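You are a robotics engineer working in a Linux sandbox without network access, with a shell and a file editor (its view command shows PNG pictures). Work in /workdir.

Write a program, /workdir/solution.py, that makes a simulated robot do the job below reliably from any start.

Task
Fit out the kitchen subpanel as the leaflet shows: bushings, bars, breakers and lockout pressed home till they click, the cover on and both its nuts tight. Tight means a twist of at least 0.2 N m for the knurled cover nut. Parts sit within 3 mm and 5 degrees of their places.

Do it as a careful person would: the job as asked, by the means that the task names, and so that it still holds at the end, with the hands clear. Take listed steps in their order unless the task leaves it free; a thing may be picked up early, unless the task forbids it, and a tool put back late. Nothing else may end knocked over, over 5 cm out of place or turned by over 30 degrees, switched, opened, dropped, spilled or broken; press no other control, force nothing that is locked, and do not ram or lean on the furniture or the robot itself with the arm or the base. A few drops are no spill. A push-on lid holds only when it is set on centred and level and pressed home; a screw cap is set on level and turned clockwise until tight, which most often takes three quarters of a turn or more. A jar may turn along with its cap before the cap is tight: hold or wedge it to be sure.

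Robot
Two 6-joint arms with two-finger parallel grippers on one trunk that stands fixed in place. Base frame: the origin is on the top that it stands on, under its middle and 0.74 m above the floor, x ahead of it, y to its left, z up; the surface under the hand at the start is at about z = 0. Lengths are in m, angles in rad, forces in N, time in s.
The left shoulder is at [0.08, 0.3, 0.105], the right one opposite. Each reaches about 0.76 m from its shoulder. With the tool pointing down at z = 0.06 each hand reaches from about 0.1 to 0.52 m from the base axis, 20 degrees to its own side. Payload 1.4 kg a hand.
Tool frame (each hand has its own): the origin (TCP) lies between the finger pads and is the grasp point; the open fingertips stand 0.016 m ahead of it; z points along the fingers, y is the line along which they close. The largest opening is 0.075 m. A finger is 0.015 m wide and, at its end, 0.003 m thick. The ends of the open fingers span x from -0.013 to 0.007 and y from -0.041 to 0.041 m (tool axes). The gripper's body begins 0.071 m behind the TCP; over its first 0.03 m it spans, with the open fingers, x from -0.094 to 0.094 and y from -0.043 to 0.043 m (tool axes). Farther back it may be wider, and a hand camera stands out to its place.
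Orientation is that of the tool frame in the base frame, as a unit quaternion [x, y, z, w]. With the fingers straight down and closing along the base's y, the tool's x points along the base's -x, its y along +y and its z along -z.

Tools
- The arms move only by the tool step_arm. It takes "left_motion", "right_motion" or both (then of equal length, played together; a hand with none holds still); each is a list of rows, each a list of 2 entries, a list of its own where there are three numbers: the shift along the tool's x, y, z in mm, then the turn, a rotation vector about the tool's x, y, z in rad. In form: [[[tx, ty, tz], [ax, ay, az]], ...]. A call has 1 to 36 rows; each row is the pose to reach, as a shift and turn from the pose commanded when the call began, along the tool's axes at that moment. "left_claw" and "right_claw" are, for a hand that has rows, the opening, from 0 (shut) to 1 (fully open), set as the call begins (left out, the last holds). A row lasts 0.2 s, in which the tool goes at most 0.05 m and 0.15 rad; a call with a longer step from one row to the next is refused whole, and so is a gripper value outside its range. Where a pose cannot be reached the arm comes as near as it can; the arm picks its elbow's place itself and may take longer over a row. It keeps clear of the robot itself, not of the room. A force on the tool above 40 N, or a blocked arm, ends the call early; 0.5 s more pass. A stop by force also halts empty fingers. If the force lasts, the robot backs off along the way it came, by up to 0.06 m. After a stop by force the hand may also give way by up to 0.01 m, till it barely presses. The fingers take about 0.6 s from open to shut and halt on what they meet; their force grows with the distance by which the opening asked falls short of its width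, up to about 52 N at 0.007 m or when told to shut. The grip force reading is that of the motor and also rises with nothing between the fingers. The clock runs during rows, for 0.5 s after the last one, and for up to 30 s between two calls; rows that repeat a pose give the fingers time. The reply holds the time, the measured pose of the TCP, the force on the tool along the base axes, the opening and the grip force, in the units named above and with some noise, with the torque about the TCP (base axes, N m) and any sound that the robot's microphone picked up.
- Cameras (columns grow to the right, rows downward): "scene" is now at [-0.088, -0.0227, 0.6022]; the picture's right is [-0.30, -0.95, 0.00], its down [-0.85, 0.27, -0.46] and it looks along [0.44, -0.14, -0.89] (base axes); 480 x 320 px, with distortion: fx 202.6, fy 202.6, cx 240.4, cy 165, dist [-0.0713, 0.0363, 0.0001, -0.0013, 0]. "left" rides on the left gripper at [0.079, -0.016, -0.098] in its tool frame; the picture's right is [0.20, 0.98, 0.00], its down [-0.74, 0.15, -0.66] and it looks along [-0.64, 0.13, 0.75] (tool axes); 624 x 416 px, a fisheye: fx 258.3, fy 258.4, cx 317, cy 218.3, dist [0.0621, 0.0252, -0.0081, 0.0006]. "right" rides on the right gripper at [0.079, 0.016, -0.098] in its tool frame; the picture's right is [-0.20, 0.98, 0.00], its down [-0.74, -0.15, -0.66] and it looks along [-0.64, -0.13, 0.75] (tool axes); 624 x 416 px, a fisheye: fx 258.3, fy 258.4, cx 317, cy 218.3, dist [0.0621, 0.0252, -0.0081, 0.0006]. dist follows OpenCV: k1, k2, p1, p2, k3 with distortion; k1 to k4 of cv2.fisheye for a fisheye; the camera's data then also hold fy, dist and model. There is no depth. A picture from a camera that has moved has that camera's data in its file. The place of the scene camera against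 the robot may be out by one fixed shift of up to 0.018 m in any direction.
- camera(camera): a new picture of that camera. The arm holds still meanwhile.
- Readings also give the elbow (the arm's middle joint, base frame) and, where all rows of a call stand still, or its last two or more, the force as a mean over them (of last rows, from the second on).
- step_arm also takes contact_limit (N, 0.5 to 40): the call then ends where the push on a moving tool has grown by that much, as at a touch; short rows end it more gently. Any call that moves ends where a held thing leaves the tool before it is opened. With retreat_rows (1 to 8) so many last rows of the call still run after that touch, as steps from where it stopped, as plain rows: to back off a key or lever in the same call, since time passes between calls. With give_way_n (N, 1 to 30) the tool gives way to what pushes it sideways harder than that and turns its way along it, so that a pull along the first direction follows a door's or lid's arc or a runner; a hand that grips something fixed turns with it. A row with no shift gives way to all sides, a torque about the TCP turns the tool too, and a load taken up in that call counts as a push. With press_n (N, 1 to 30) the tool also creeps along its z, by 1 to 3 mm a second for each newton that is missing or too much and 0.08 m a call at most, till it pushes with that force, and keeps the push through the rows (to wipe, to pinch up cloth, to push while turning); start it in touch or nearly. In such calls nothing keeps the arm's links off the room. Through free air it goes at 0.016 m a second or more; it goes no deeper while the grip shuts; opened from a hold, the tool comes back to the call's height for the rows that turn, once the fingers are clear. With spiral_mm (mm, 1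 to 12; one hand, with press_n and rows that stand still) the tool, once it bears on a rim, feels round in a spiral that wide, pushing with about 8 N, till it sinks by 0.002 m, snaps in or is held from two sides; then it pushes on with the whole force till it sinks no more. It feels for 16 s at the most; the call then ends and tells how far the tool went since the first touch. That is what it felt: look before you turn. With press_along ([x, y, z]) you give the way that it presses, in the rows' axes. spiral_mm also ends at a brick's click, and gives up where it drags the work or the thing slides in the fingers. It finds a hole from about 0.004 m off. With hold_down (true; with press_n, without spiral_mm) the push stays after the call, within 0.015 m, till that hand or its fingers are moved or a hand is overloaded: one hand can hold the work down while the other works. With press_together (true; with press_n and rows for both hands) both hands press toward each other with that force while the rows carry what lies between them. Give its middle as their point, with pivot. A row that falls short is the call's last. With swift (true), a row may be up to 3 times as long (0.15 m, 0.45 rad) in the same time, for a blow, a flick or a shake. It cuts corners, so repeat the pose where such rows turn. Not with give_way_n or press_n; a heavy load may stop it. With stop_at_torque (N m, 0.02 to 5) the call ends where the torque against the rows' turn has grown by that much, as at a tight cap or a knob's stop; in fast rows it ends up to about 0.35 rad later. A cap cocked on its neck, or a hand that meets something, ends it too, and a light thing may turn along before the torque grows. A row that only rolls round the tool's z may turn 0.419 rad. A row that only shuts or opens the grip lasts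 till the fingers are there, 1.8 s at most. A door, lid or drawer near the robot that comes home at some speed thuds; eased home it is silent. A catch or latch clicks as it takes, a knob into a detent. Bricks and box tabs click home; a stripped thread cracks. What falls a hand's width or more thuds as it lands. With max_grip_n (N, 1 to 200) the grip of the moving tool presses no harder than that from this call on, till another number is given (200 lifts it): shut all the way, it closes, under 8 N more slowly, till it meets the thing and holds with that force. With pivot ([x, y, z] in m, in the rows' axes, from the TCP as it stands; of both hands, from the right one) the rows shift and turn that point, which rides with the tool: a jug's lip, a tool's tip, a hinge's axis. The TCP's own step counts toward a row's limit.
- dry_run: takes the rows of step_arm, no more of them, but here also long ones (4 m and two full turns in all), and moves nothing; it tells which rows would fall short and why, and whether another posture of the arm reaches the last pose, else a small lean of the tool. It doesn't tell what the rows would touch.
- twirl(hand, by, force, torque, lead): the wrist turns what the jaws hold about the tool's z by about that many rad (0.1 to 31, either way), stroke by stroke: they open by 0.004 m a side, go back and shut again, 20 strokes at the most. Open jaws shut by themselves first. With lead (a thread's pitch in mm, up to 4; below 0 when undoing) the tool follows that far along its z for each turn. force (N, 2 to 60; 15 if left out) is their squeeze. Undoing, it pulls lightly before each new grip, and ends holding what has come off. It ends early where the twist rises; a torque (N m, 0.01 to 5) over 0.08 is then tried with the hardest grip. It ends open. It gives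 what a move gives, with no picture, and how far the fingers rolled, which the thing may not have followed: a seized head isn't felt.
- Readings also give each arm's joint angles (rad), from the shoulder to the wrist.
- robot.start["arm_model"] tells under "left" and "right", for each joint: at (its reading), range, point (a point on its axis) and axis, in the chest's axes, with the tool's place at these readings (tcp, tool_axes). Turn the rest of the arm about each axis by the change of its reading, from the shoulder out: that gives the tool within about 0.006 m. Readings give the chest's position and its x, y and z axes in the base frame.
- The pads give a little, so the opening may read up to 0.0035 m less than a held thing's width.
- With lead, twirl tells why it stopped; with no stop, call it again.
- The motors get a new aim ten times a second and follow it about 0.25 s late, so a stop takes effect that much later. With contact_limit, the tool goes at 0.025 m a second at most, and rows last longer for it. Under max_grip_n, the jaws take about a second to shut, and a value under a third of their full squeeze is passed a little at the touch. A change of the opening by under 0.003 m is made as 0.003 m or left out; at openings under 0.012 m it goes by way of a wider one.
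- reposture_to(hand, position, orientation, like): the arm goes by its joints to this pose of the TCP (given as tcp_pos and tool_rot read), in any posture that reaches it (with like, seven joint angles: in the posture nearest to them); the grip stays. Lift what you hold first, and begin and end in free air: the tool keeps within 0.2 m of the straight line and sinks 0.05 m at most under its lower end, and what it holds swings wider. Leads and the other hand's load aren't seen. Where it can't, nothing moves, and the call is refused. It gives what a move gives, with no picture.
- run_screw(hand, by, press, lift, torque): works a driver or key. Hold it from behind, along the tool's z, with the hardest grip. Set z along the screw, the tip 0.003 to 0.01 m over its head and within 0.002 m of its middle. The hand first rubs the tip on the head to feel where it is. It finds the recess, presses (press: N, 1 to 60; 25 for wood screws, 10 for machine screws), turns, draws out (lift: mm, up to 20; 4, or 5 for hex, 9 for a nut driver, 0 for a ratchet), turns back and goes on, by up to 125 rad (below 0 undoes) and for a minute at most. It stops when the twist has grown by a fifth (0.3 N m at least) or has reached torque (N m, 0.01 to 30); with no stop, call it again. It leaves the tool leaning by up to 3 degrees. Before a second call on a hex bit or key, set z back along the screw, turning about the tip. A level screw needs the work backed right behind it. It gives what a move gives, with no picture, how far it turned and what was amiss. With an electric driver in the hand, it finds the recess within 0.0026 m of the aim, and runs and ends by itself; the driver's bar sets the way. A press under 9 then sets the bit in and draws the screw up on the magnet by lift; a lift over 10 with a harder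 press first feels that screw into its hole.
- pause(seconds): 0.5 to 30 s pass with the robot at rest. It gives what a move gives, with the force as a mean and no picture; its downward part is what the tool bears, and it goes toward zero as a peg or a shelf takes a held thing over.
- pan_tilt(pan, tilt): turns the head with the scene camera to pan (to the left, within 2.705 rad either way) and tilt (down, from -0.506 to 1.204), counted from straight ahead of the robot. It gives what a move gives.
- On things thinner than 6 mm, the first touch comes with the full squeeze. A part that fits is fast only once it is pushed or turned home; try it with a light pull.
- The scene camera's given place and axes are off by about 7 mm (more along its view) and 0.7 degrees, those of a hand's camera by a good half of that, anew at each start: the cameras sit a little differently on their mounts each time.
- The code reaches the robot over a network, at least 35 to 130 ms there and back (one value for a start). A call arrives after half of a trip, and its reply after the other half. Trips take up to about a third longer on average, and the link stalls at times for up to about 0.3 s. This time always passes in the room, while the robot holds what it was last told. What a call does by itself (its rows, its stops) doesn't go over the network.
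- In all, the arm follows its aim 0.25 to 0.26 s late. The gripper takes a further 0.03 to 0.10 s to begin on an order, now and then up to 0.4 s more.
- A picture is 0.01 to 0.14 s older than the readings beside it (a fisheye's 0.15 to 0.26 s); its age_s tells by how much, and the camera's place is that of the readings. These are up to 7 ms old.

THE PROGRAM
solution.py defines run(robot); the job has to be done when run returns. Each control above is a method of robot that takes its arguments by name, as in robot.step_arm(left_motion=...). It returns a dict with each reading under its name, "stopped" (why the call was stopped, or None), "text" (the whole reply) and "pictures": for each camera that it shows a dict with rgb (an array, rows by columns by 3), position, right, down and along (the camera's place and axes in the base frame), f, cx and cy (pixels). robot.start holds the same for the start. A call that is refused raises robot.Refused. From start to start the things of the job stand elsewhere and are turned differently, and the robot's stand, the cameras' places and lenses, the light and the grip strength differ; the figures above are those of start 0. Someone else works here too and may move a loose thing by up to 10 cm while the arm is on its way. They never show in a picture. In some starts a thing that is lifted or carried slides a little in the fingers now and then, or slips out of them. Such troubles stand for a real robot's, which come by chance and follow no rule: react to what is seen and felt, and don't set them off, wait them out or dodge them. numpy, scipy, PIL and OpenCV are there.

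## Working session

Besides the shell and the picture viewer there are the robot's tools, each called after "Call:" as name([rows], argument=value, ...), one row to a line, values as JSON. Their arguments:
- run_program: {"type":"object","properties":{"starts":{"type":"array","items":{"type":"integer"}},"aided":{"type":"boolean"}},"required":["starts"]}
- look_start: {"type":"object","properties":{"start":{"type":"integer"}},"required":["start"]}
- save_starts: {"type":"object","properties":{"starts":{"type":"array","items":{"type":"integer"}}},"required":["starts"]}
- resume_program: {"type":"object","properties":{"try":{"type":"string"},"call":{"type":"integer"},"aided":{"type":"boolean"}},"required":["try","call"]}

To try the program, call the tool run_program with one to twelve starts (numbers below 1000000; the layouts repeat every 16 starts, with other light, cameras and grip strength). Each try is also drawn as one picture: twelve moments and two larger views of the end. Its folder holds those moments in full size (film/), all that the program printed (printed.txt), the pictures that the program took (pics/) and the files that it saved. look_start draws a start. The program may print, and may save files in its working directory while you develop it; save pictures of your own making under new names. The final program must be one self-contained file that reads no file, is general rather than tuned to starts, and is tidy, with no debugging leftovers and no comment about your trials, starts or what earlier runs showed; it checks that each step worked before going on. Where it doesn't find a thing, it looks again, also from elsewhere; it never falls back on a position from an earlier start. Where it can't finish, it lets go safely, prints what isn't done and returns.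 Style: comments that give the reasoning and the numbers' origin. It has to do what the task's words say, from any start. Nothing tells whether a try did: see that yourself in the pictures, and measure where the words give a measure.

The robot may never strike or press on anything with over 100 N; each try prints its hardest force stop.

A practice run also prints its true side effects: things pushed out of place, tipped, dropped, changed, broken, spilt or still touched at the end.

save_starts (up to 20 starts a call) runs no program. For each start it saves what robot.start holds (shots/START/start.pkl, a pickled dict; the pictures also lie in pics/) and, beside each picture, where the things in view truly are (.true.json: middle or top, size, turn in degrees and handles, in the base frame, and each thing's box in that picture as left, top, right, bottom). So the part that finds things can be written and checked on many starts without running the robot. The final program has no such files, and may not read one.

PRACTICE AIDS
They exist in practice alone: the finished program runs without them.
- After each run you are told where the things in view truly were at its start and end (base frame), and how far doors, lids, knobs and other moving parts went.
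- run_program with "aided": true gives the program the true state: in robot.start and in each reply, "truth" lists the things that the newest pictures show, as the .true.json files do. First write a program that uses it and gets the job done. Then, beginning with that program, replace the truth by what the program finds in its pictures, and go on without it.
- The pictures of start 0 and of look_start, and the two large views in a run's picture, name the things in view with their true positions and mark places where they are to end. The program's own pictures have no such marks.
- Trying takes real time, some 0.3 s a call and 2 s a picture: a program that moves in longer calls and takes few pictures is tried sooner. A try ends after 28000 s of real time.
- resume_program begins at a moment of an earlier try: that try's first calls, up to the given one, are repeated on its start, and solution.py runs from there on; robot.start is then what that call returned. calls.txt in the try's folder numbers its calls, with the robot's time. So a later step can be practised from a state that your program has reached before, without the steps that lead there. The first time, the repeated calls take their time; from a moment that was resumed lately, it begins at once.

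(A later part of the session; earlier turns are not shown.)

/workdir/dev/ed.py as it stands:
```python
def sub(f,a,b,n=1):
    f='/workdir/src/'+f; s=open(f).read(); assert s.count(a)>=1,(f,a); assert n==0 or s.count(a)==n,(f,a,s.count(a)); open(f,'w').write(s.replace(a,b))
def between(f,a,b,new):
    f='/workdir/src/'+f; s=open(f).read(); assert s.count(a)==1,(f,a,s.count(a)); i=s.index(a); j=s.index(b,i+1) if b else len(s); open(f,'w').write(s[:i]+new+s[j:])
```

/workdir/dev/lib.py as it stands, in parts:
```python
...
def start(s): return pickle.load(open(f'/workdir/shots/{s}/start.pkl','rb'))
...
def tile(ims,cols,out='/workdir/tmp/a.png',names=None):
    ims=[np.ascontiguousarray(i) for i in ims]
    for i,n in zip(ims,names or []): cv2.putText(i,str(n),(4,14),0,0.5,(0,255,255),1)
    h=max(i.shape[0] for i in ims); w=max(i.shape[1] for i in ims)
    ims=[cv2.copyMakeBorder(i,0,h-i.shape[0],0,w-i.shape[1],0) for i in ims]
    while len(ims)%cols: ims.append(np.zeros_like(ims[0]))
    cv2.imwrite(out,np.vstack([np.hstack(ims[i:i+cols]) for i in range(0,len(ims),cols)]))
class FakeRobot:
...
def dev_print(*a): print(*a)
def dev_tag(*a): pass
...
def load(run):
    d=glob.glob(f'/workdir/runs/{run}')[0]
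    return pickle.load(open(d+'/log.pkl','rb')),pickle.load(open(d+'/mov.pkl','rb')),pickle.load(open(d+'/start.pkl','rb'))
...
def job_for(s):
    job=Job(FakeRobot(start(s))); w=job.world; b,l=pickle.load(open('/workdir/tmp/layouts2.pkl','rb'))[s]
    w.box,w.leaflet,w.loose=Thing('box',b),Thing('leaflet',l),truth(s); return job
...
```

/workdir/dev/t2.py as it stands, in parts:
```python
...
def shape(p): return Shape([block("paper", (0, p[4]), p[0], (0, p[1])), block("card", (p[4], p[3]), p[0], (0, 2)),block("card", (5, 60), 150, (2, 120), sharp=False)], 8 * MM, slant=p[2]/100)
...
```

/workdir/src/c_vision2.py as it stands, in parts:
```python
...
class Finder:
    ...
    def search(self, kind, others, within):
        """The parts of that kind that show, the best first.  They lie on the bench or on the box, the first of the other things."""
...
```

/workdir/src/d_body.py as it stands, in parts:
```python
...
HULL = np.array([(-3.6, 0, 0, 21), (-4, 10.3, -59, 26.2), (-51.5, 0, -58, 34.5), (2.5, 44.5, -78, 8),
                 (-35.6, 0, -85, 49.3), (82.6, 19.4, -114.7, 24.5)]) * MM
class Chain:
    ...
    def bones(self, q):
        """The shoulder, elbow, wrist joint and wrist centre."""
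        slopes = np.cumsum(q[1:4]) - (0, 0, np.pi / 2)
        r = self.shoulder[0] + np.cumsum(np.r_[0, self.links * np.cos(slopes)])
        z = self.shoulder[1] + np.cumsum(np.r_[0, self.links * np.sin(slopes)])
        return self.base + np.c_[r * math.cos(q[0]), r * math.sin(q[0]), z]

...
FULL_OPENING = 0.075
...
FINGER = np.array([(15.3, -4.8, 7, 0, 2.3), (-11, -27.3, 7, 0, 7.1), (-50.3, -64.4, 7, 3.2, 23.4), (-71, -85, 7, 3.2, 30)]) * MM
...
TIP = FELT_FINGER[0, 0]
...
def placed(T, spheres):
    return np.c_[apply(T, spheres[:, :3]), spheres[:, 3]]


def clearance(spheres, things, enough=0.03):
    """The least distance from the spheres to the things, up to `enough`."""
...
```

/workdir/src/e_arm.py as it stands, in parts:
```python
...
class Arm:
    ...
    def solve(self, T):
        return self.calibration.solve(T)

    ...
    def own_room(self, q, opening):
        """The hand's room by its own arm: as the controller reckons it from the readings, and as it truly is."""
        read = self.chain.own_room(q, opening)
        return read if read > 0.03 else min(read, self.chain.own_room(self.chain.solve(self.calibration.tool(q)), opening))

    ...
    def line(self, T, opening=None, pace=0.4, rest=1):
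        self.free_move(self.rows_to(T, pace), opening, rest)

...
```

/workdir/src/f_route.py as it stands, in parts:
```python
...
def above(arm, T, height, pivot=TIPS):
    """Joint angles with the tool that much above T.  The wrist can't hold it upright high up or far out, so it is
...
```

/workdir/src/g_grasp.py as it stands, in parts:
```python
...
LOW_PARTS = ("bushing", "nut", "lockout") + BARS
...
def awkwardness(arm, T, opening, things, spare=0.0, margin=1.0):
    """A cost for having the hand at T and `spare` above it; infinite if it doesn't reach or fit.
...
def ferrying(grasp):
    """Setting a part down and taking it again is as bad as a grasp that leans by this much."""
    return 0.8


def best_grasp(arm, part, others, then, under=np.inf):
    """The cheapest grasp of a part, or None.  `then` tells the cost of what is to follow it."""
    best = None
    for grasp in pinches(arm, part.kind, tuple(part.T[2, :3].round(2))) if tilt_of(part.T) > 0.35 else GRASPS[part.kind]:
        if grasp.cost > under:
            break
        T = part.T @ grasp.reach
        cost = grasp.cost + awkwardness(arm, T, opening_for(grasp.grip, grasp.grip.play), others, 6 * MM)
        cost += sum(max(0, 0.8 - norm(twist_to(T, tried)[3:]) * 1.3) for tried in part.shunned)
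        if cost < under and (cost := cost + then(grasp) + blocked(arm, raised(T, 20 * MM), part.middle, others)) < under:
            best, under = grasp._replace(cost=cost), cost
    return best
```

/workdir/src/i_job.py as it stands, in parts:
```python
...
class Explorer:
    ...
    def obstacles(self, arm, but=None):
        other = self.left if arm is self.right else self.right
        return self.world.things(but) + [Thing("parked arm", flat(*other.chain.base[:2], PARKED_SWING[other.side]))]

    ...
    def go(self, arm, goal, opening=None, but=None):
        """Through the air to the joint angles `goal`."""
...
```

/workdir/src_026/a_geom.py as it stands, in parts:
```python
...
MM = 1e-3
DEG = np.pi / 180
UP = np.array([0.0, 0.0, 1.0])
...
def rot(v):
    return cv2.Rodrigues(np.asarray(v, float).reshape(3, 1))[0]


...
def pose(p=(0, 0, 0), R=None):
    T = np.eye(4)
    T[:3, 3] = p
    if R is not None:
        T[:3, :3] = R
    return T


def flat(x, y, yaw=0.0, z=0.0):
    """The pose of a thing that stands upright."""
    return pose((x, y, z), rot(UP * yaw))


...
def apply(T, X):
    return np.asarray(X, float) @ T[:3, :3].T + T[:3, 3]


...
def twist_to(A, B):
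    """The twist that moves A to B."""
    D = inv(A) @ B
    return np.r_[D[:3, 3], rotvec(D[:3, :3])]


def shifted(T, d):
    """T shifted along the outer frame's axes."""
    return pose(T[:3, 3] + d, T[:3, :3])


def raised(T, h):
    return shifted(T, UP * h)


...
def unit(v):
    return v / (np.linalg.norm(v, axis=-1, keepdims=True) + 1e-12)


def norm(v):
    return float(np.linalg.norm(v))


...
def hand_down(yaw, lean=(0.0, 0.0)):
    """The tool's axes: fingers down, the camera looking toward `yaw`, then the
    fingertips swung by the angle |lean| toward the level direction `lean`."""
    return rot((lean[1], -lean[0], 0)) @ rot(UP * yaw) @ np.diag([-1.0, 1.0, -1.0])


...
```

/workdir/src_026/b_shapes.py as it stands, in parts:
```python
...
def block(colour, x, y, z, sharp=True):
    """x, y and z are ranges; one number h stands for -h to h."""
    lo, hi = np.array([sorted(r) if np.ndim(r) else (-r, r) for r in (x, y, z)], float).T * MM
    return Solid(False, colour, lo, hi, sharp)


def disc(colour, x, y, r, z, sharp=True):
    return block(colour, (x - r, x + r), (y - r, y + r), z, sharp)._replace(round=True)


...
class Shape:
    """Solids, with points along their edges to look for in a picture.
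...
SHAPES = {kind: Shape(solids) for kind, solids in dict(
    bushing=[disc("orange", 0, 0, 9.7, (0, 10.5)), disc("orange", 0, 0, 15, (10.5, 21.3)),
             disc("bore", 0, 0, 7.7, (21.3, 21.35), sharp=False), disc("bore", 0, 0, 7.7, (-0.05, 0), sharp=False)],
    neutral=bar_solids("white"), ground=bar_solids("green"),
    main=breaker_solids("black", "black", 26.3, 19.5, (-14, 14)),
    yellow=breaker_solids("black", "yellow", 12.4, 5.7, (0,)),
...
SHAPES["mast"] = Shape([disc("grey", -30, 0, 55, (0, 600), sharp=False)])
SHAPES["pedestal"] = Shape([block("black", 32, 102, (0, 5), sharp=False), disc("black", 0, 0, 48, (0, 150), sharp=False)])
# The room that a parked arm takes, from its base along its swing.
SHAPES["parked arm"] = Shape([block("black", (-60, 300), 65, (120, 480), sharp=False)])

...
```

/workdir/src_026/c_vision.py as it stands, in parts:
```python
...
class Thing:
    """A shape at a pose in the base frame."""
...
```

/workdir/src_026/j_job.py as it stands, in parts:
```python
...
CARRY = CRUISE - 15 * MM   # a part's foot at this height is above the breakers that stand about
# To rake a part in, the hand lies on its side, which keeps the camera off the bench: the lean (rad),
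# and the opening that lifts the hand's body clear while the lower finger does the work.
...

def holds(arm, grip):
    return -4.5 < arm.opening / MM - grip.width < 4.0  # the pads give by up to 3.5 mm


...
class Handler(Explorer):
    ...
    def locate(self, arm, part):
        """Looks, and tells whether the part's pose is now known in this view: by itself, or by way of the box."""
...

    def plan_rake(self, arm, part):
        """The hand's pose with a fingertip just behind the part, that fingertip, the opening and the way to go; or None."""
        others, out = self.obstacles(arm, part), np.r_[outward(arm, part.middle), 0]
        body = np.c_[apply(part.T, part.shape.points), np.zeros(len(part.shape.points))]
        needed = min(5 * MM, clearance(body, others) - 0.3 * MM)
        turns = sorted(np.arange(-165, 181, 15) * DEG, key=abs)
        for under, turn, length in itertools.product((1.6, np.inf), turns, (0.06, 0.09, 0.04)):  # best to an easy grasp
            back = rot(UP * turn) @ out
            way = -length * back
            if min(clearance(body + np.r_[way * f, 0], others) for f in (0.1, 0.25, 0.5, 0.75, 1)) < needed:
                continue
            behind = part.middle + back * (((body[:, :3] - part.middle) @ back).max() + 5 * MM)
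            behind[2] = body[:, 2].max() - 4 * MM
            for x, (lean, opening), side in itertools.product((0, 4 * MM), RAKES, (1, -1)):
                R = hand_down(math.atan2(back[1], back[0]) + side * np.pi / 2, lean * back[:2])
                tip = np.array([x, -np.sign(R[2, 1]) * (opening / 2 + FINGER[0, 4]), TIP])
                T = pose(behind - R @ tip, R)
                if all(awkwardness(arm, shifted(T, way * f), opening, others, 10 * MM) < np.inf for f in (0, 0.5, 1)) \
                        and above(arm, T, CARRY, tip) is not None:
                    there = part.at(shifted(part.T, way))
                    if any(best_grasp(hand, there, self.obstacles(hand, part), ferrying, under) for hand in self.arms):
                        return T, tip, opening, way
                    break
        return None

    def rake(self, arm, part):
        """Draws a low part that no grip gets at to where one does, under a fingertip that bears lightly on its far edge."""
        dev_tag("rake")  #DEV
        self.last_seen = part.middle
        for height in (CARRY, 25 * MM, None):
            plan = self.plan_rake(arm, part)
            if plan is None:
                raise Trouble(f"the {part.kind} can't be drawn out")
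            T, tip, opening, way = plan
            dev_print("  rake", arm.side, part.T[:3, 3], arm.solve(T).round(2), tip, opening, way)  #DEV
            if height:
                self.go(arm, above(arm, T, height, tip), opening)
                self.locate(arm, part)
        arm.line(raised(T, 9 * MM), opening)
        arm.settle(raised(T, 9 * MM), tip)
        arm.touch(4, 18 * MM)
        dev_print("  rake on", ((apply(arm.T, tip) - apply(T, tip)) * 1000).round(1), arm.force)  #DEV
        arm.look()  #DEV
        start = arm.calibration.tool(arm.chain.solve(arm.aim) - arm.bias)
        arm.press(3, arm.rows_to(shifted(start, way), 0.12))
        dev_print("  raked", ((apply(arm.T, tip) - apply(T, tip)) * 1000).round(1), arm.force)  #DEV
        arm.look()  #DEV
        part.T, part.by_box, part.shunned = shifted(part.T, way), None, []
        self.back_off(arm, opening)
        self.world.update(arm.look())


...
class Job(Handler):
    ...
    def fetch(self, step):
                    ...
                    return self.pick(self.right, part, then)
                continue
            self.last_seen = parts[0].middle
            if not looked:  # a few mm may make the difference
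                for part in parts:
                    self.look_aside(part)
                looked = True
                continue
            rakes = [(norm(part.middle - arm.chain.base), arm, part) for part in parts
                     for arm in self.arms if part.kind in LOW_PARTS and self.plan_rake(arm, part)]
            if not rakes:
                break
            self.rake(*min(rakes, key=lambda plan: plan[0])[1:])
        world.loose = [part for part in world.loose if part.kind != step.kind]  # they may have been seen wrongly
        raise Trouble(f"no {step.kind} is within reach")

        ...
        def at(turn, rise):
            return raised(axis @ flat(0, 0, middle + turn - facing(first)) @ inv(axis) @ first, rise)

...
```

```bash
cd /workdir/dev && cat > /tmp/p1.py <<'E'
from ed import *
between('j_job.py','# To rake a part in,','\n\ndef holds','''# To rake a part in, the hand lies on its side, which keeps the camera off the bench.  Each way to hold it has a
# cost, the hand's yaw and the lean's direction against the way back, the lean (rad), and the opening that lifts
# the hand's body clear while the lower finger does the work.  A finger that is askew lets a round part roll off.
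RAKES = sorted((abs(askew) + abs(veer) / 2, side * np.pi / 2 + askew, veer, lean, opening)
               for side in (1, -1) for askew in (0, 0.2, -0.2, 0.4, -0.4) for veer in (0, 0.25, -0.25, 0.5, -0.5)
               for lean, opening in ((0, 0), (0.3, 0), (0.6, 0), (0.7, 0), (0.8, 0), (0.9, 0.025), (1.0, 0.05), (1.1, FULL_OPENING)))
# The hand's pose with a fingertip just behind the part, that fingertip in tool axes, the opening and the way to go.
Rake = namedtuple("Rake", "T tip opening way cost")
''')
between('j_job.py','    def plan_rake(self','        arm.line(raised(T, 9 * MM), opening)','''    def plan_rake(self, arm, part):
        """The handiest way to draw a part to where it can be gripped, or None."""
        others, best = self.obstacles(arm, part), Rake(*[None] * 4, np.inf)
        body = np.c_[apply(part.T, part.shape.points), np.zeros(len(part.shape.points))]
        needed = min(5 * MM, clearance(body, others) - 0.3 * MM)

        @functools.lru_cache(None)
        def gripping(*way):
            grasps = (best_grasp(hand, part.at(shifted(part.T, way)), self.obstacles(hand, part), ferrying) for hand in self.arms)
            return next((grasp.cost - ferrying(grasp) for grasp in grasps if grasp), np.inf)

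        for yaw in np.arange(0, 360, 15) * DEG:
            back = rot(UP * yaw)[:, 0]
            ways = [-length * back for length in (0.035, 0.06, 0.09)
                    if min(clearance(body - np.r_[length * f * back, 0], others) for f in (0.1, 0.25, 0.5, 0.75, 1)) >= needed]
            behind = part.middle + back * (((body[:, :3] - part.middle) @ back).max() + 5 * MM)
            behind[2] = body[:, 2].max() - 4 * MM
            for cost, turn, veer, lean, opening in RAKES * bool(ways):
                if cost > best.cost:
                    break
                R = hand_down(yaw + turn, lean * rot(UP * (yaw + veer))[:2, 0])
                tip = np.array([1 * MM, -np.sign(R[2, 1]) * (opening / 2 + FINGER[0, 4]), TIP])
                T = pose(behind - R @ tip, R)
                cost, worst = cost + shunning(part, T), awkwardness(arm, T, opening, others, 10 * MM)
                for way in ways:
                    if cost + worst < best.cost:
                        worst = max(worst, *(awkwardness(arm, shifted(T, way * f), opening, others, 10 * MM) for f in (0.6, 1)))
                    if cost + worst < best.cost and (total := cost + worst + gripping(*way)) < best.cost \\
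                            and above(arm, T, CARRY, tip) is not None:
                        best = Rake(T, tip, opening, way, total)
        return best if best.cost < np.inf else None

    def rake(self, arm, part, plan):
        """Draws a low part that no grip gets at to where one does, under a fingertip that bears lightly on its far edge."""
        dev_tag("rake")  #DEV
        self.last_seen, (T, tip, opening, way, _) = part.middle, plan
        dev_print("  rake", arm.side, part.T[:3, 3], arm.solve(T).round(2), tip, opening, way, plan.cost)  #DEV
        part.shunned.append(T)  # till it has worked
        for height in (CARRY, 25 * MM):
            self.go(arm, above(arm, T, height, tip), opening)
            before = part.middle
            self.locate(arm, part)
            T = shifted(T, part.middle - before)
            if awkwardness(arm, T, opening, self.obstacles(arm, part), margin=0.3) == np.inf or norm(part.middle - before) > 15 * MM:
                return
''')
sub('j_job.py','''            rakes = [(norm(part.middle - arm.chain.base), arm, part) for part in parts
                     for arm in self.arms if part.kind in LOW_PARTS and self.plan_rake(arm, part)]
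            if not rakes:
                break
            self.rake(*min(rakes, key=lambda plan: plan[0])[1:])
''','''            rakes = [(arm, part, plan) for part in parts for arm in self.arms
                     if part.kind in LOW_PARTS and (plan := self.plan_rake(arm, part))]
            if not rakes:
                break
            self.rake(*min(rakes, key=lambda rake: rake[2].cost))
''')
sub('g_grasp.py','''def best_grasp(''','''def shunning(part, T):
    """A cost for going at a part much as in a try that has failed."""
    return sum(max(0, 0.8 - norm(twist_to(T, tried)[3:]) * 1.3) for tried in part.shunned)


def best_grasp(''')
sub('g_grasp.py','''others, 6 * MM)
        cost += sum(max(0, 0.8 - norm(twist_to(T, tried)[3:]) * 1.3) for tried in part.shunned)
''','''others, 6 * MM) + shunning(part, T)
''')
E
PYTHONPATH=. python /tmp/p1.py
cat > t86.py <<'E'
from lib import *
job=job_for(1); w=job.world; arm=job.right
for a in job.arms: a.calibration.values[:]=0; a.opening=0.045
kind=sys.argv[1]
for x,y in ((0.115,-0.36),(0.115,-0.34),(0.125,-0.34),(0.125,-0.32),(0.125,-0.28),(0.125,-0.26),(0.115,-0.26),(0.115,-0.24),(0.135,-0.3),(0.135,-0.28),(0.135,-0.26),(0.145,-0.3),(0.145,-0.28),(0.16,-0.28)):
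    part=Thing(kind,flat(x,y)); w.loose=[part]; s=''
    for arm in job.arms:
        t0=time.time(); p=job.plan_rake(arm,part)
        s+=f' | {arm.side} {time.time()-t0:.0f}s '+(f'{p.cost:.2f} q {arm.solve(p.T).round(2)} op {p.opening} way {(p.way[:2]*1000).round()} own {arm.own_room(arm.solve(p.T),p.opening)*1000:.0f}' if p else 'none')
    print(kind,x,y,s,flush=True)
E
python t86.py bushing > ../tmp/o1.txt & python t86.py nut > ../tmp/o2.txt; wait; cat ../tmp/o1.txt ../tmp/o2.txt
```

```text
bushing 0.115 -0.36  | right 10s 0.91 q [-0.73  1.42 -2.12  0.03  0.22  0.8 ] op 0 way [ -0. -90.] own 13 | left 1s none
bushing 0.115 -0.34  | right 10s none | left 1s none
bushing 0.125 -0.34  | right 27s 1.78 q [-0.79  1.38 -2.13  0.02  0.38  0.87] op 0 way [-23. -87.] own 16 | left 1s none
bushing 0.125 -0.32  | right 7s none | left 1s none
bushing 0.125 -0.28  | right 7s none | left 2s none
bushing 0.125 -0.26  | right 15s 1.36 q [ 0.9   1.64 -2.25  0.11 -0.36 -0.6 ] op 0 way [ 0. 90.] own 9 | left 7s 0.43 q [-1.33  0.91 -1.43  1.4  -0.19  1.42] op 0.025 way [ 0. 90.] own 309
bushing 0.115 -0.26  | right 9s none | left 5s 1.13 q [-1.34  0.92 -1.48  1.44 -0.18  1.63] op 0.025 way [ 0. 90.] own 314
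bushing 0.115 -0.24  | right 10s 1.17 q [ 0.86  1.56 -2.18  0.07 -0.25 -0.73] op 0 way [ 0. 90.] own 10 | left 6s 0.34 q [-1.34  0.98 -1.55  1.45 -0.18  1.43] op 0.025 way [ 0. 90.] own 310
bushing 0.135 -0.3  | right 12s none | left 1s none
bushing 0.135 -0.28  | right 9s none | left 2s none
bushing 0.135 -0.26  | right 16s 0.59 q [ 1.    1.64 -2.25  0.1  -0.5  -0.87] op 0 way [-23.  87.] own 14 | left 2s none
bushing 0.145 -0.3  | right 20s 1.72 q [-0.06  1.92 -2.28  0.16 -0.23 -0.62] op 0 way [16. 58.] own 9 | left 2s none
bushing 0.145 -0.28  | right 16s 1.22 q [ 0.94  1.59 -2.27  0.11 -0.59 -0.86] op 0 way [-23.  87.] own 9 | left 2s none
bushing 0.16 -0.28  | right 29s 0.66 q [ 0.16  1.9  -2.26  0.17 -0.23 -0.71] op 0 way [18. 30.] own 15 | left 5s 1.14 q [-1.26  0.81 -1.23  1.35 -0.7  -1.51] op 0.075 way [ 0. 60.] own 305
nut 0.115 -0.36  | right 11s 0.83 q [-0.74  1.39 -2.12  0.06  0.21  0.81] op 0 way [ -0. -90.] own 16 | left 1s none
nut 0.115 -0.34  | right 11s none | left 1s none
nut 0.125 -0.34  | right 19s 0.80 q [-0.76  1.48 -2.19  0.08  0.35  0.88] op 0 way [ -0. -90.] own 13 | left 1s none
nut 0.125 -0.32  | right 14s none | left 1s none
nut 0.125 -0.28  | right 8s none | left 2s none
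nut 0.125 -0.26  | right 15s 1.06 q [ 0.91  1.61 -2.26  0.15 -0.35 -0.6 ] op 0 way [ 0. 90.] own 10 | left 6s 0.37 q [-1.33  0.91 -1.45  1.43 -0.19  1.42] op 0.025 way [ 0. 90.] own 310
nut 0.115 -0.26  | right 11s 1.38 q [ 0.79  1.59 -2.24  0.12 -0.29 -0.67] op 0 way [ 0. 90.] own 11 | left 5s 0.70 q [-1.35  0.91 -1.44  1.32 -0.16  1.61] op 0 way [ 0. 90.] own 313
nut 0.115 -0.24  | right 10s 1.18 q [ 0.87  1.53 -2.18  0.11 -0.25 -0.74] op 0 way [ 0. 90.] own 13 | left 6s 0.26 q [-1.34  0.97 -1.57  1.48 -0.18  1.42] op 0.025 way [ 0. 90.] own 310
nut 0.135 -0.3  | right 15s none | left 1s none
nut 0.135 -0.28  | right 8s none | left 2s none
nut 0.135 -0.26  | right 16s 0.49 q [ 1.01  1.61 -2.26  0.13 -0.49 -0.88] op 0 way [-23.  87.] own 12 | left 3s none
nut 0.145 -0.3  | right 20s none | left 2s none
nut 0.145 -0.28  | right 16s 1.97 q [ 0.9   1.69 -2.31  0.16 -0.54 -0.83] op 0 way [ 0. 90.] own 8 | left 2s none
nut 0.16 -0.28  | right 29s 0.93 q [ 0.26  1.99 -2.32  0.25 -0.29 -0.68] op 0 way [ 0. 90.] own 16 | left 2s none
```

```bash
cd /workdir/dev && cat > /tmp/p1.py <<'E'
from ed import *
sub('b_shapes.py','block("black", 32, 102, (0, 5), sharp=False), disc("black", 0, 0, 48, (0, 150), sharp=False)])','block("black", 34, 102, (0, 5), sharp=False), disc("black", 0, 0, 38, (0, 150), sharp=False)])')
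sub('b_shapes.py','''# The room that a parked arm takes, from its base along its swing.
SHAPES["parked arm"] = Shape([block("black", (-60, 300), 65, (120, 480), sharp=False)])''','''# The room that a parked arm takes, from its shoulder along its swing.
SHAPES["parked arm"] = Shape([block("black", (-60, 300), 65, (120, 480), sharp=False), disc("black", 20, 0, 45, (60, 120), sharp=False)])''')
E
PYTHONPATH=. python /tmp/p1.py
python t86.py bushing > ../tmp/o1.txt & python t86.py nut > ../tmp/o2.txt; wait; cat ../tmp/o1.txt ../tmp/o2.txt | cut -c1-150
```

```text
bushing 0.115 -0.36  | right 9s 0.91 q [-0.73  1.42 -2.12  0.03  0.22  0.8 ] op 0 way [ -0. -90.] own 13 | left 1s none
bushing 0.115 -0.34  | right 9s none | left 1s none
bushing 0.125 -0.34  | right 18s none | left 1s none
bushing 0.125 -0.32  | right 7s none | left 1s none
bushing 0.125 -0.28  | right 6s none | left 2s none
bushing 0.125 -0.26  | right 10s 1.22 q [ 0.9   1.64 -2.25  0.11 -0.36 -0.6 ] op 0 way [ 0. 90.] own 9 | left 6s 0.43 q [-1.33  0.91 -1.43  1.4  -0.19
bushing 0.115 -0.26  | right 9s none | left 5s 0.73 q [-1.34  0.92 -1.48  1.44 -0.18  1.63] op 0.025 way [ 0. 90.] own 314
bushing 0.115 -0.24  | right 10s 1.17 q [ 0.86  1.56 -2.18  0.07 -0.25 -0.73] op 0 way [ 0. 90.] own 10 | left 7s 0.34 q [-1.34  0.98 -1.55  1.45 -0.1
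bushing 0.135 -0.3  | right 14s none | left 2s none
bushing 0.135 -0.28  | right 12s none | left 2s none
bushing 0.135 -0.26  | right 22s 0.59 q [ 1.    1.64 -2.25  0.1  -0.5  -0.87] op 0 way [-23.  87.] own 14 | left 2s none
bushing 0.145 -0.3  | right 23s 1.68 q [-0.06  1.92 -2.28  0.16 -0.23 -0.62] op 0 way [16. 58.] own 9 | left 2s none
bushing 0.145 -0.28  | right 22s 1.22 q [ 0.94  1.59 -2.27  0.11 -0.59 -0.86] op 0 way [-23.  87.] own 9 | left 2s none
bushing 0.16 -0.28  | right 39s 0.66 q [ 0.16  1.9  -2.26  0.17 -0.23 -0.71] op 0 way [18. 30.] own 15 | left 6s 1.14 q [-1.26  0.81 -1.23  1.35 -0.7 
nut 0.115 -0.36  | right 10s 0.83 q [-0.74  1.39 -2.12  0.06  0.21  0.81] op 0 way [ -0. -90.] own 16 | left 1s none
nut 0.115 -0.34  | right 13s none | left 1s none
nut 0.125 -0.34  | right 15s 0.80 q [-0.76  1.48 -2.19  0.08  0.35  0.88] op 0 way [ -0. -90.] own 13 | left 1s none
nut 0.125 -0.32  | right 12s none | left 1s none
nut 0.125 -0.28  | right 7s none | left 2s none
nut 0.125 -0.26  | right 13s 1.06 q [ 0.91  1.61 -2.26  0.15 -0.35 -0.6 ] op 0 way [ 0. 90.] own 10 | left 6s 0.37 q [-1.33  0.91 -1.45  1.43 -0.19  1
nut 0.115 -0.26  | right 10s 1.30 q [ 0.79  1.59 -2.24  0.12 -0.29 -0.67] op 0 way [ 0. 90.] own 11 | left 5s 0.62 q [-1.34  0.91 -1.5   1.47 -0.18  1
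nut 0.115 -0.24  | right 10s 1.18 q [ 0.87  1.53 -2.18  0.11 -0.25 -0.74] op 0 way [ 0. 90.] own 13 | left 6s 0.19 q [-1.34  0.97 -1.57  1.48 -0.18  1
nut 0.135 -0.3  | right 18s none | left 2s none
nut 0.135 -0.28  | right 9s none | left 2s none
nut 0.135 -0.26  | right 18s 0.49 q [ 1.01  1.61 -2.26  0.13 -0.49 -0.88] op 0 way [-23.  87.] own 12 | left 4s none
nut 0.145 -0.3  | right 24s none | left 2s none
nut 0.145 -0.28  | right 18s 1.57 q [ 0.9   1.69 -2.31  0.16 -0.54 -0.83] op 0 way [ 0. 90.] own 8 | left 2s none
nut 0.16 -0.28  | right 36s 0.93 q [ 0.26  1.99 -2.32  0.25 -0.29 -0.68] op 0 way [ 0. 90.] own 16 | left 3s none
```

```bash
cd /workdir/dev && cat > t87.py <<'E'
from lib import *
import re
st=pickle.load(open('../runs/027_start203/start.pkl','rb')); ch=Arm(FakeRobot(st),'right').chain
D=[]
for run in ('027_start203','027_start211','016_start21'):
    out=pickle.load(open(f'../runs/{run}/dry.pkl','rb')); out=out[1] if isinstance(out,tuple) else out
    for op,Ts,text in out:
        m=re.search(r'row (\d+): the arm would meet the robot.s body; short by ([\d.]+) m and ([\d.]+) rad',text)
        if not m or int(m.group(1))<3: continue
        k=int(m.group(1))-1; sb=float(m.group(2))
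        if sb>0.008: continue
        T=Ts[k].copy(); o=unit((T[:3,3]-ch.base)*(1,1,0)); T[:3,3]+=o*sb   # where it would stop
        q=ch.solve(T); b=ch.bones(q); D.append((op,T,q,b))
op=np.array([d[0] for d in D]); T=np.array([d[1] for d in D]); Q=np.array([d[2] for d in D]); B=np.array([d[3] for d in D]); print(len(D))
pickle.dump((op,T,Q,B,ch.base),open('../tmp/dry3.pkl','wb'))
res=[];pair=[]
for o,t,q,b in D:
    fingers = HULL[:4] + np.outer((1, 1, 1, 0), (0, o / 2, 0, 0))
    hull = placed(t, np.vstack([fingers, fingers * (1, -1, 1, 1), HULL[4:]])); plate = ch.base + np.array([(13, -80, 48), (13, 80, 48)]) * MM; G=[]
    for (A, Bb), radius in ((b[:2], 39.5 * MM), (plate, 20.5 * MM)):
        nearest = A + np.outer(np.clip((hull[:, :3] - A) @ (Bb - A) / norm(Bb - A) ** 2, 0, 1), Bb - A)
        G.append(np.linalg.norm(hull[:, :3] - nearest, axis=1) - hull[:, 3] - radius)
    G=np.array(G); i,j=np.unravel_index(G.argmin(),G.shape); res.append(G.min()*1000); pair.append((int(i),int(j if j>7 else j%4)))
res=np.array(res); print(res.mean(),res.std())
for p in sorted(set(pair)):
    r=res[[x==p for x in pair]]; print(p,len(r),np.percentile(r,(2,10,50,90,98)).round(1))
E
python t87.py
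```

```text
1563
-0.34309928492721126 3.5645447412906095
(0, 0) 82 [-5.2 -2.4  0.3  3.9  5.2]
(0, 1) 344 [-6.1 -2.8  0.4  3.2  4.3]
(0, 2) 41 [-2.5 -2.   1.4  4.4  5.6]
(0, 3) 187 [-5.2 -4.2 -0.   3.2  4.8]
(0, 8) 87 [-3.3 -1.9  0.9  3.6  6.6]
(0, 9) 427 [-11.2  -9.   -1.6   2.6   4.7]
(1, 0) 276 [-5.5 -2.7  0.6  5.   8. ]
(1, 1) 40 [-5.8 -4.6 -0.2  4.2  5.6]
(1, 2) 68 [-4.3 -2.8  0.3  7.6  9.9]
(1, 8) 5 [-3.9 -3.7 -2.5 -1.1 -0.8]
(1, 9) 6 [-7.7 -5.6 -0.9  5.4  6.2]
```

```bash
cd /workdir/dev && cat > t88.py <<'E'
from lib import *
op,T,Q,B,base=pickle.load(open('../tmp/dry3.pkl','rb')); T=T.copy(); T[:,:3,3]*=1000; B=B*1000; base=base*1000; op=op*1000
n=len(op); side=np.c_[-np.sin(Q[:,0]),np.cos(Q[:,0]),np.zeros(n)]; outw=np.c_[np.cos(Q[:,0]),np.sin(Q[:,0]),np.zeros(n)]
def gaps(H,moves,mirror,body):
    C=[];R=[]
    for h,mv,mi in zip(H,moves,mirror):
        for s in ((1,-1) if mi else (1,)):
            p=np.c_[np.full(n,h[0]),s*(h[1]+mv*op/2),np.full(n,h[2])]; C.append(np.einsum('nij,nj->ni',T[:,:3,:3],p)+T[:,:3,3]); R.append(h[3])
    C=np.stack(C,1); R=np.array(R); up=(B[:,1]-B[:,0])/264
    caps=[(B[:,0]+up*body[0],B[:,1],39.5),(np.tile(base+(body[1],-body[2],body[3]),(n,1)),np.tile(base+(body[1],body[2],body[3]),(n,1)),body[4])]
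    if len(body)>5: c=base+outw*body[5]+(0,0,body[6]); caps.append((c-side*body[7],c+side*body[7],body[8]))
    G=[]
    for a,b,r in caps:
        d=b-a; t=np.clip(np.einsum('nkj,nj->nk',C-a[:,None],d)/(d*d).sum(1)[:,None],0,1)
        G.append(np.linalg.norm(C-a[:,None]-t[...,None]*d[:,None],axis=2)-R-r)
    return np.concatenate(G,1)
def fit(H,moves,mirror,body):
    H=np.array(H,float); x0=np.r_[H.ravel(),body]; k=H.size
    x=x0
    for soft in (3,1,0.3):
        def f(x):
            G=gaps(x[:k].reshape(-1,4),moves,mirror,x[k:]); m=G.min(1,keepdims=True); w=np.exp(-(G-m)/soft); return np.r_[(w*G).sum(1)/w.sum(1),(x-x0)*0.03]
        x=least_squares(f,x,loss='soft_l1',f_scale=1.5,max_nfev=40).x
    G=gaps(x[:k].reshape(-1,4),moves,mirror,x[k:]); r=G.min(1)
    print('rms %.2f'%r.std(),np.percentile(r,(1,10,50,90,99)).round(1)); print(x[:k].reshape(-1,4).round(1).tolist(),x[k:].round(1)); print(np.bincount(G.argmin(1),minlength=G.shape[1]).reshape(-1,G.shape[1]//(2+(len(body)>5))))
H0=(HULL*1000).tolist()
fit(H0,(1,1,1,0,0,0),(1,1,1,1,0,0),[0,13,80,48,20.5])
fit(H0,(1,1,1,0,0,0),(1,1,1,1,0,0),[0,13,80,48,20.5,20,105,15,36])
fit(H0+[(55,10,-125,20),(-5,5,-28,22)],(1,1,1,0,0,0,0,1),(1,1,1,1,0,0,0,1),[0,13,80,48,20.5,20,105,15,36])
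fit(H0+[(55,10,-125,20),(-5,5,-28,22),(75,30,-100,18)],(1,1,1,0,0,0,0,1,0),(1,1,1,1,0,0,0,1,0),[0,0,70,20,40,20,105,15,36])
E
python t88.py
```

```text
rms 3.07 [-8.2 -3.8  0.   3.6  7.1]
[[-2.4, -0.2, 2.1, 17.4], [-1.5, 15.0, -54.6, 18.4], [-49.5, -0.0, -56.8, 33.1], [-2.7, 35.6, -70.6, 12.7], [-34.9, -0.1, -79.9, 45.2], [80.8, 20.9, -115.6, 23.0]] [-8.7 16.1 79.6 46.7 21. ]
[[ 50  54 142 186  27  30  96  95  63 403]
 [122 171  10  30  23  51   0   1   5   4]]
rms 2.92 [-7.7 -3.7 -0.1  3.6  6.6]
[[-2.1, -0.2, 2.7, 15.4], [-2.4, 14.0, -55.0, 17.8], [-48.5, -0.2, -56.4, 31.1], [-3.7, 33.1, -71.8, 13.0], [-36.5, 0.1, -80.2, 43.2], [81.9, 20.5, -113.4, 21.0]] [-11.7  16.9  80.2  46.6  22.1  16.9 105.2  -0.   46.2]
[[ 30  36  62 105  14  12  41  55  38 311]
 [117 174  10  32  22  50   0   0   4   4]
 [ 12  14  91  82  12  17  62  50  21  85]]
rms 2.79 [-7.8 -3.4 -0.   3.3  6.8]
[[-1.3, -0.1, 7.8, 13.2], [-0.3, 18.3, -57.9, 13.7], [-48.8, -0.0, -56.3, 31.9], [-2.8, 35.3, -72.3, 11.0], [-35.3, -0.1, -80.5, 43.6], [81.7, 20.8, -113.5, 21.2], [65.4, 12.8, -121.8, 18.2], [-0.3, 7.3, -30.3, 14.4]] [-10.9  14.3  77.3  45.4  24.3  18.5 104.3  -0.   45. ]
[[  9  15  46  80  17  10  35  43  35 306   9  11  11]
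 [102 145   4  11  21  50   0   1   4   4   0  22  42]
 [  6  11  76  81  19  24  64  55  29  80  10  39  36]]
rms 2.76 [-7.6 -3.5  0.   3.1  6.9]
[[-1.3, -0.1, 8.0, 14.1], [-0.5, 18.4, -58.0, 14.7], [-49.4, -0.0, -56.6, 33.0], [-3.0, 35.1, -72.2, 12.2], [-37.2, 0.0, -80.8, 44.6], [83.6, 20.6, -116.5, 20.6], [64.6, 13.0, -121.6, 19.3], [-0.4, 7.5, -31.4, 15.6], [77.5, 29.6, -98.0, 9.5]] [ -9.4  13.6  77.   45.2  24.   18.3 104.4  -0.   44. ]
[[ 13  23  55  94  17  16  44  55  38 281   9  17  20  35]
 [104 148   4  11  21  51   0   1   3   2   0  19  40   2]
 [  3   4  62  62  18  18  57  46  21  51   9  37  33  19]]
```

```bash
cd /workdir && cat src/c_vision.py | sed -n 60,209p
```

```text
    def hide(self, points, rim=2):
        """Marks what a convex body with these points hides."""
        hull = cv2.convexHull(self.pixel(points).round().astype(np.int32))
        cv2.fillConvexPoly(self.free, hull, 0)
        cv2.polylines(self.free, [hull], True, 0, 2 * rim)

    def inside(self, X):
        X = apply(inv(self.place), X)
        uv = self.lens.pixel(X)
        return (X[:, 2] > 0.3 * np.linalg.norm(X, axis=1)) & (uv > 2).all(1) & (uv < np.subtract(self.lens.size, 3)).all(1)

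    def shows(self, X):
        ok = self.inside(X)
        u, v = self.pixel(X[ok]).round().astype(int).T
        ok[ok] = self.free[v, u] > 0
        return ok

    def trace(self, things, uv):
        """What the pixels should show if the things stood on the bare bench."""
        rays, eye, n = self.rays(uv), self.place[:3, 3], len(uv)
        out = Trace(np.full(n, np.inf), np.full(n, -1), np.zeros(n, int), np.tile(tint(COLOURS["wood"]), (n, 1)))
        for i, thing in enumerate(things):
            to = thing.middle - eye
            near = np.flatnonzero(to @ to - np.maximum(rays @ to, 0) ** 2 < thing.shape.radius ** 2)
            if len(near):
                depth, solid, face = thing.shape.cast(apply(inv(thing.T), eye), rays[near] @ thing.T[:3, :3])
                first = depth < out.depth[near]
                near, solid, top = near[first], solid[first], np.abs(thing.T[2, :3]).argmax()
                out.depth[near], out.thing[near], out.solid[near] = depth[first], i, solid
                out.tint[near] = thing.shape.tint[solid] - thing.shape.shade[solid] * (face[first, None] != top)
        return out

    def normals(self, X, D):
        """The pixels of edge points, the normals of their edges, and how broadside the edges are seen."""
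        uv = self.pixel(X)
        along = (self.pixel(X + 1e-4 * D) - uv) / 1e-4
        broad = np.linalg.norm(along, axis=1) * np.linalg.norm(X - self.place[:3, 3], axis=1) / self.lens.f[0]
        return uv, unit(along)[:, ::-1] * (-1, 1), broad

    def outline(self, thing, others):
        """The thing's edge points that should show as a step in colour:
        points, normals in the picture, the steps, and weights."""
        eye = self.place[:3, 3]
        edges = thing.shape.edges(apply(inv(thing.T), eye))
        shown = self.shows(apply(thing.T, edges[0]))
        P, D, K, weight = (column[shown] for column in edges)
        X = apply(thing.T, P)
        uv, N, broad = self.normals(X, D @ thing.T[:3, :3].T)
        hits = self.trace([thing] + others, np.vstack([uv + s * N for s in (-0.3, 0.3, -1.6, 1.6)]))
        depth, which, solid, colour = (a.reshape(4, len(P), *a.shape[1:]) for a in hits)
        own = (which[:2] == 0) & (solid[:2] == K)
        hidden = ~own & (depth[:2] < np.linalg.norm(X - eye, axis=1) - 3 * MM)
        # The lens blurs edges that lie close together into one step, of which this edge must make a fair part.
        own_step, step = colour[1] - colour[0], colour[3] - colour[2]
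        alone = np.linalg.norm(step - own_step, axis=1) < 0.5 * np.linalg.norm(step, axis=1)
        # A mere change of shade carries a gleam and shifts with the light.
        mere_shade = np.abs(own_step[:, 1:]).max(1) + np.maximum(np.abs(own_step[:, 0]) - SHADE, 0) < 1e-3
        ok = own.any(0) & ~hidden.any(0) & (broad > 0.3) & (np.linalg.norm(step, axis=1) > 0.17) \
            & (alone | ~mere_shade & ((own_step * step).sum(1) > 0.35 * (step ** 2).sum(1)))
        # Bare metal mirrors the room, so only the picture can tell on which side of its edge it is brighter.
        shiny = thing.shape.shiny[K] & ok
        if shiny.any():
            before, after = (map_coordinates(self.light, (uv + s * N)[shiny].T[::-1], order=1, mode="nearest") for s in (-2, 2))
            step[shiny, 0] = after - before
            step[shiny] = unit(step[shiny] + 1e-6) * np.maximum(np.linalg.norm(step[shiny], axis=1, keepdims=True), 0.25)
        return P[ok], N[ok], step[ok], (weight * np.minimum(1, broad) * np.where(alone & (shiny | ~mere_shade), 1, 0.3))[ok]

    def find_edges(self, uv, N, step, reach):
        """Along each normal: how far off the expected step in colour lies, and how clear it is."""
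        s = np.arange(-reach - 1.5, reach + 1.6, 0.5)
        profile = 0
        for aside in (-1, 0, 1):
            at = (uv[:, None] + s[:, None] * N[:, None] + aside * (N[:, None, ::-1] * (1, -1))).astype(np.float32)
            profile = profile + cv2.remap(self.rgb, at, None, cv2.INTER_CUBIC, borderMode=cv2.BORDER_REPLICATE) / 3
        colour, s, i = tint(np.maximum(profile, 0)), s[2:-2], np.arange(len(uv))
        # The lens spreads an edge so that about 0.45 of a sure step lies within two pixels.
        rise = np.einsum("nsc,nc->ns", colour[:, 4:] - colour[:, :-4], step / (0.45 * (step ** 2).sum(1) + 1e-9)[:, None])
        peak = np.pad((rise[:, 1:-1] >= rise[:, :-2]) & (rise[:, 1:-1] > rise[:, 2:]), ((0, 0), (1, 1)))
        score = peak * np.clip(rise, 0, 1) * np.exp(-0.5 * (s / reach) ** 2)
        j = score.argmax(1)
        # In logs the peak leans to the dark side, so the edge is placed by the plain values.
        across = profile[i, np.minimum(j + 5, len(s) + 3)] - profile[i, np.maximum(j - 1, 0)]
        plain = np.einsum("nsc,nc->ns", profile[:, 4:] - profile[:, :-4], across)
        mass = np.maximum(plain - 0.5 * plain[i, j, None], 0) * (np.abs(s - s[j, None]) <= 1.6)
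        found = (score[i, j] > 0.12) & (mass.sum(1) > 0)
        return (mass * s).sum(1) / (mass.sum(1) + 1e-9), found * np.clip(rise[i, j], 0, 1)

    def adjust(self, T, spread, outline, reaches):
        """Moves the pose T, known to within `spread` (a twist of sigmas), onto the picture's edges,
        seeking them within ever fewer pixels."""
        start, prior = T, np.diag(np.asarray(spread, float) ** -2.0)
        fit = Fit(T, np.zeros((6, 6)), 0.0, 0)
        for reach in reaches:
            P, N, step, weight = outline(T)
            if len(P) < 10:
                return Fit(T, np.zeros((6, 6)), 0.0, len(P))
            local = inv(self.place) @ T
            X = apply(local, P)
            off, clear = self.find_edges(self.lens.pixel(X), N, step, reach)
            A = np.einsum("na,nak->nk", N, self.lens.slope(X)) @ local[:3, :3]
            J, d = np.c_[A, np.cross(P, A)], np.zeros(6)
            # An edge is good to half a pixel, but neighbours err alike: count 60 points at most.
            trust, weight = weight, weight * clear * min(1, 60 / weight.sum()) / 0.5 ** 2
            for scale in reach * np.array([1.0, 0.6, 0.4, 0.3, 0.3]):
                w = weight / (1 + ((off - J @ d) / scale) ** 2) ** 2
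                information = (J.T * w) @ J
                d = np.linalg.solve(information + prior, J.T @ (w * off) + prior @ twist_to(T, start))
            T = moved(T, d)
            fit = Fit(T, information, float(np.average((np.abs(off - J @ d) < 0.9) & (clear > 0.25), weights=trust)), len(P))
        return fit

    def fit(self, thing, others, spread, reaches=(6, 4, 2.5, 2)):
        """The steps at a bar's end are a few mm apart and easily taken for one another, so a bar gets several starts."""
        shifts = np.array([0, -3.5, 3.5, -7, 7] if thing.kind in BARS else [0]) * MM
        fits = [self.adjust(thing.T @ pose((0, y, 0)), spread, lambda T: self.outline(thing.at(T), others), reaches) for y in shifts]
        return max(fits, key=lambda fit: fit.share - 0.025 * (twist_to(thing.T, fit.T)[1] / spread[1]) ** 2)

    def edges_on(self, thing, others):
        """Like `outline`, but the edges that this very picture shows on the thing, screws and print included."""
        root = np.sqrt(cv2.GaussianBlur(self.rgb, (0, 0), 0.8) + 12)  # in roots the grain is the same everywhere
        gy, gx = np.gradient(root, axis=(0, 1))
        strength = np.sqrt((gx * gx + gy * gy).sum(2))
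        v, u = np.nonzero((strength > 0.16) & (self.free > 0))
        turn = np.arctan2(2 * (gx * gy).sum(2), (gx * gx - gy * gy).sum(2))[v, u] / 2
        uv, N = np.c_[u, v].astype(float), np.c_[np.cos(turn), np.sin(turn)]

        def beside(image, s):
            return map_coordinates(image, (uv + s * N).T[::-1], order=1, mode="nearest")

        ridge = strength[v, u] > np.maximum(beside(strength, -1), beside(strength, 1))
        uv, N = uv[ridge], N[ridge]
        step = np.stack([beside(channel, 2) - beside(channel, -2) for channel in np.moveaxis(tint(root ** 2 - 12), 2, 0)], 1)
        off, clear = self.find_edges(uv, N, step, 1.5)
        uv = uv + off[:, None] * N
        sides = [self.trace([thing] + others, uv + s * N) for s in (-2.5, 0, 2.5)]
        depth = np.min([np.where(side.thing == 0, side.depth, np.inf) for side in sides], 0)
        ok = np.isfinite(depth) & (clear > 0.5) & (np.abs(off) < 1)
        P = apply(inv(thing.T), self.place[:3, 3] + self.rays(uv[ok]) * depth[ok, None])
        return P, N[ok], step[ok], np.minimum(1, np.linalg.norm(step[ok], axis=1) / 0.3)


def spread_of(shift, height, tilt, turn):
    """Sigmas of a pose, from mm and degrees."""
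    return np.array([shift * MM, shift * MM, height * MM, tilt * DEG, tilt * DEG, turn * DEG])


def spread_for(T, spread):
    """Sigmas along and about the outer axes, as sigmas in T's own."""
    return np.sqrt(np.kron(np.eye(2), T[:3, :3].T) ** 2 @ spread ** 2)
```

```bash
cd /workdir && grep -n " p5[2-8] " runs/026_start203/dev.txt | cut -c1-210 | head -40
```

```text
184:[444s p52 m202]     box 0.73 833 [ 0.7 -0.7  0.4 -0.   0.2 -0.1]
185:[444s p52 m202]   check 0.87 71 [ 0.9  0.6  1.7  1.2 -1.8  0.3]
186:[444s p52 m202]   DONE ground in place 1
187:[444s p52 m202] ===== 6 main cpu 56
188:[444s p52 m202]   ckpt 254 
189:[448s p53 m203]     see blue 0.06 0.92 31 0.17 [-0.  -2.9 -0.6 -0.3  0.1 -0.2]
190:[448s p53 m203]   pick right main 48 [-1.9 -3.1 -0.8  0.  -0.  -0.4] z -2.8 cost 0.11 lean 0.0 0.0 play 8.0 0
191:[452s p53 m207]   at grasp [-0.3 -0.4  0.1] [-2.1  0.2 -0.1]
192:[454s p53 m208]   gripped 52.6 52.6 [-0.   0.4 -0.3] [5.1 0.1 2.4]
193:[454s p54 m208]     hold 0.82 219 [-1.4 -0.1  0.   0.1  0.2 -0.1]
194:[454s p54 m208] TROUBLE off, clear = self.find_edges(uv, N, step, 1.5) | File "solution.py", line 495, in find_edges | profile = profile + cv2.remap(self.rgb, at, None, cv2.INTER_CUBIC, borderMode=cv2.BORDE
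195:[454s p54 m208]   ckpt 262 trouble
196:[462s p56 m210]     held 725 0.20 [-1.9 29.6 -0.1] 0.29 [0.5 1.2 5.9] 52.6
197:[462s p56 m210] TROUBLE the main isn't seen in the fingers
198:[462s p56 m210]   ckpt 266 trouble
199:[464s p57 m211]   set down at [ 0.14 -0.12  0.  ] up [0. 0. 1.] 0.45 [ 0.98  1.75 -1.99  0.33 -0.01 -0.98]
200:[468s p58 m212]     held 725 0.18 [-1.9 29.7  0.6] 0.34 [0.9 0.6 6.5] 52.6
201:[476s p58 m216]   note right stopped in row 2 (right hand): the force on the tool changed by as much as was asked; the commanded pose now lies on the row's line, as far along as the tool got ["stopped in ro
202:[476s p58 m216]   down [ 0.1 -2.3 -0.4 -0.2 -0.3  0.1] [-0.7  0.2  1.4]
```

```bash
cd /workdir && for s in 200 201 202 203 204 205 206 207 208 210; do echo -n "$s: "; grep " held " runs/026_start$s/dev.txt | awk '{print $6}' | sort -n | awk '{a[NR]=$1} END{print NR, a[1],a[2],a[3],a[4],a[5],"median",a[int(NR/2)]}'; done; grep -n " p5[1-9] " runs/026_start200/dev.txt | cut -c1-200 | head -50
```

```text
200: 39 0.34 0.37 0.48 0.50 0.50 median 0.76
201: 41 0.35 0.45 0.59 0.62 0.64 median 0.77
202: 34 stopped 0.74 0.74 0.75 0.75 median 0.81
203: 37 0.18 0.20 0.58 0.59 0.60 median 0.71
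204: 34 stopped 0.57 0.66 0.68 0.69 median 0.81
205: 33 0.50 0.56 0.57 0.61 0.65 median 0.79
206: 35 stopped 0.61 0.66 0.66 0.67 median 0.74
207: 33 0.43 0.67 0.69 0.70 0.70 median 0.77
208: 32 0.60 0.67 0.69 0.69 0.69 median 0.75
210: 37 0.39 0.40 0.44 0.52 0.53 median 0.73
169:[411s p51 m179]     hold 0.93 105 [-2.2 -0.5 -0.1 -0.4  0.   0.3]
170:[420s p52 m181]     held 593 0.54 [-0.1  0.2  0.2] 0.54 [-0.1  0.2  0.2] 8.6
171:[420s p52 m181]     box 0.68 670 [-0.2 -0.1 -1.4  0.1  0.3  0. ]
172:[420s p52 m181]   align ground 14 [ 0.3 -0.6  1.8 -0.4  0.4  0.1]
173:[424s p52 m185]   ckpt 237 aligned
174:[428s p52 m188]   note right stopped in row 2 (right hand): the force on the tool changed by as much as was asked; the commanded pose now lies on the row's line, as far along as the tool got ["sto
175:[428s p53 m188]     held 590 0.37 [-0.2  0.2  0.7] 0.37 [-0.2  0.2  0.7] 8.6
176:[428s p53 m188] TROUBLE the ground isn't seen in the fingers
177:[428s p53 m188]   ckpt 241 trouble
178:[432s p55 m190]     held 592 0.54 [-0.1  0.   0.7] 0.54 [-0.1  0.1  0.6] 8.6
179:[432s p55 m190]     box 0.73 650 [-0.1  0.3 -0.2  0.   0.2  0. ]
180:[432s p55 m190]   align ground 14 [ 0.2 -0.1  0.1 -0.6 -0.3 -0.2]
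181:[432s p55 m190]   ckpt 245 aligned
182:[437s p55 m193]   note right stopped in row 2 (right hand): the force on the tool changed by as much as was asked; the commanded pose now lies on the row's line, as far along as the tool got ['hea
183:[437s p56 m193]     held 592 0.34 [-0.1 -0.2  1.3] 0.35 [-0.2  1.8  9.9] 8.9
184:[437s p56 m193] TROUBLE the ground isn't seen in the fingers
185:[437s p56 m193]   ckpt 249 trouble
186:[439s p57 m194]   note right None ['heard: pop']
187:[439s p57 m194]   set down at [0.22 0.   0.  ] up [0. 0. 1.] 0.44 [ 1.29  1.37 -1.75  0.62 -0.61 -1.19]
188:[450s p58 m196]     held 587 0.88 [-0.3  0.1  0.8] 0.88 [-0.3  0.1  0.8] 8.6
189:[450s p58 m196]     SLID 1.2 [-0.3  0.1  0.8]
190:[459s p58 m200]   note right stopped in row 3 (right hand): the force on the tool changed by as much as was asked; the commanded pose now lies on the row's line, as far along as the tool got ["sto
191:[459s p58 m200]   down [ 0.9 -1.7 -0.7 -0.4 -0.2  0.3] [0.6 3.2 2.8]
```

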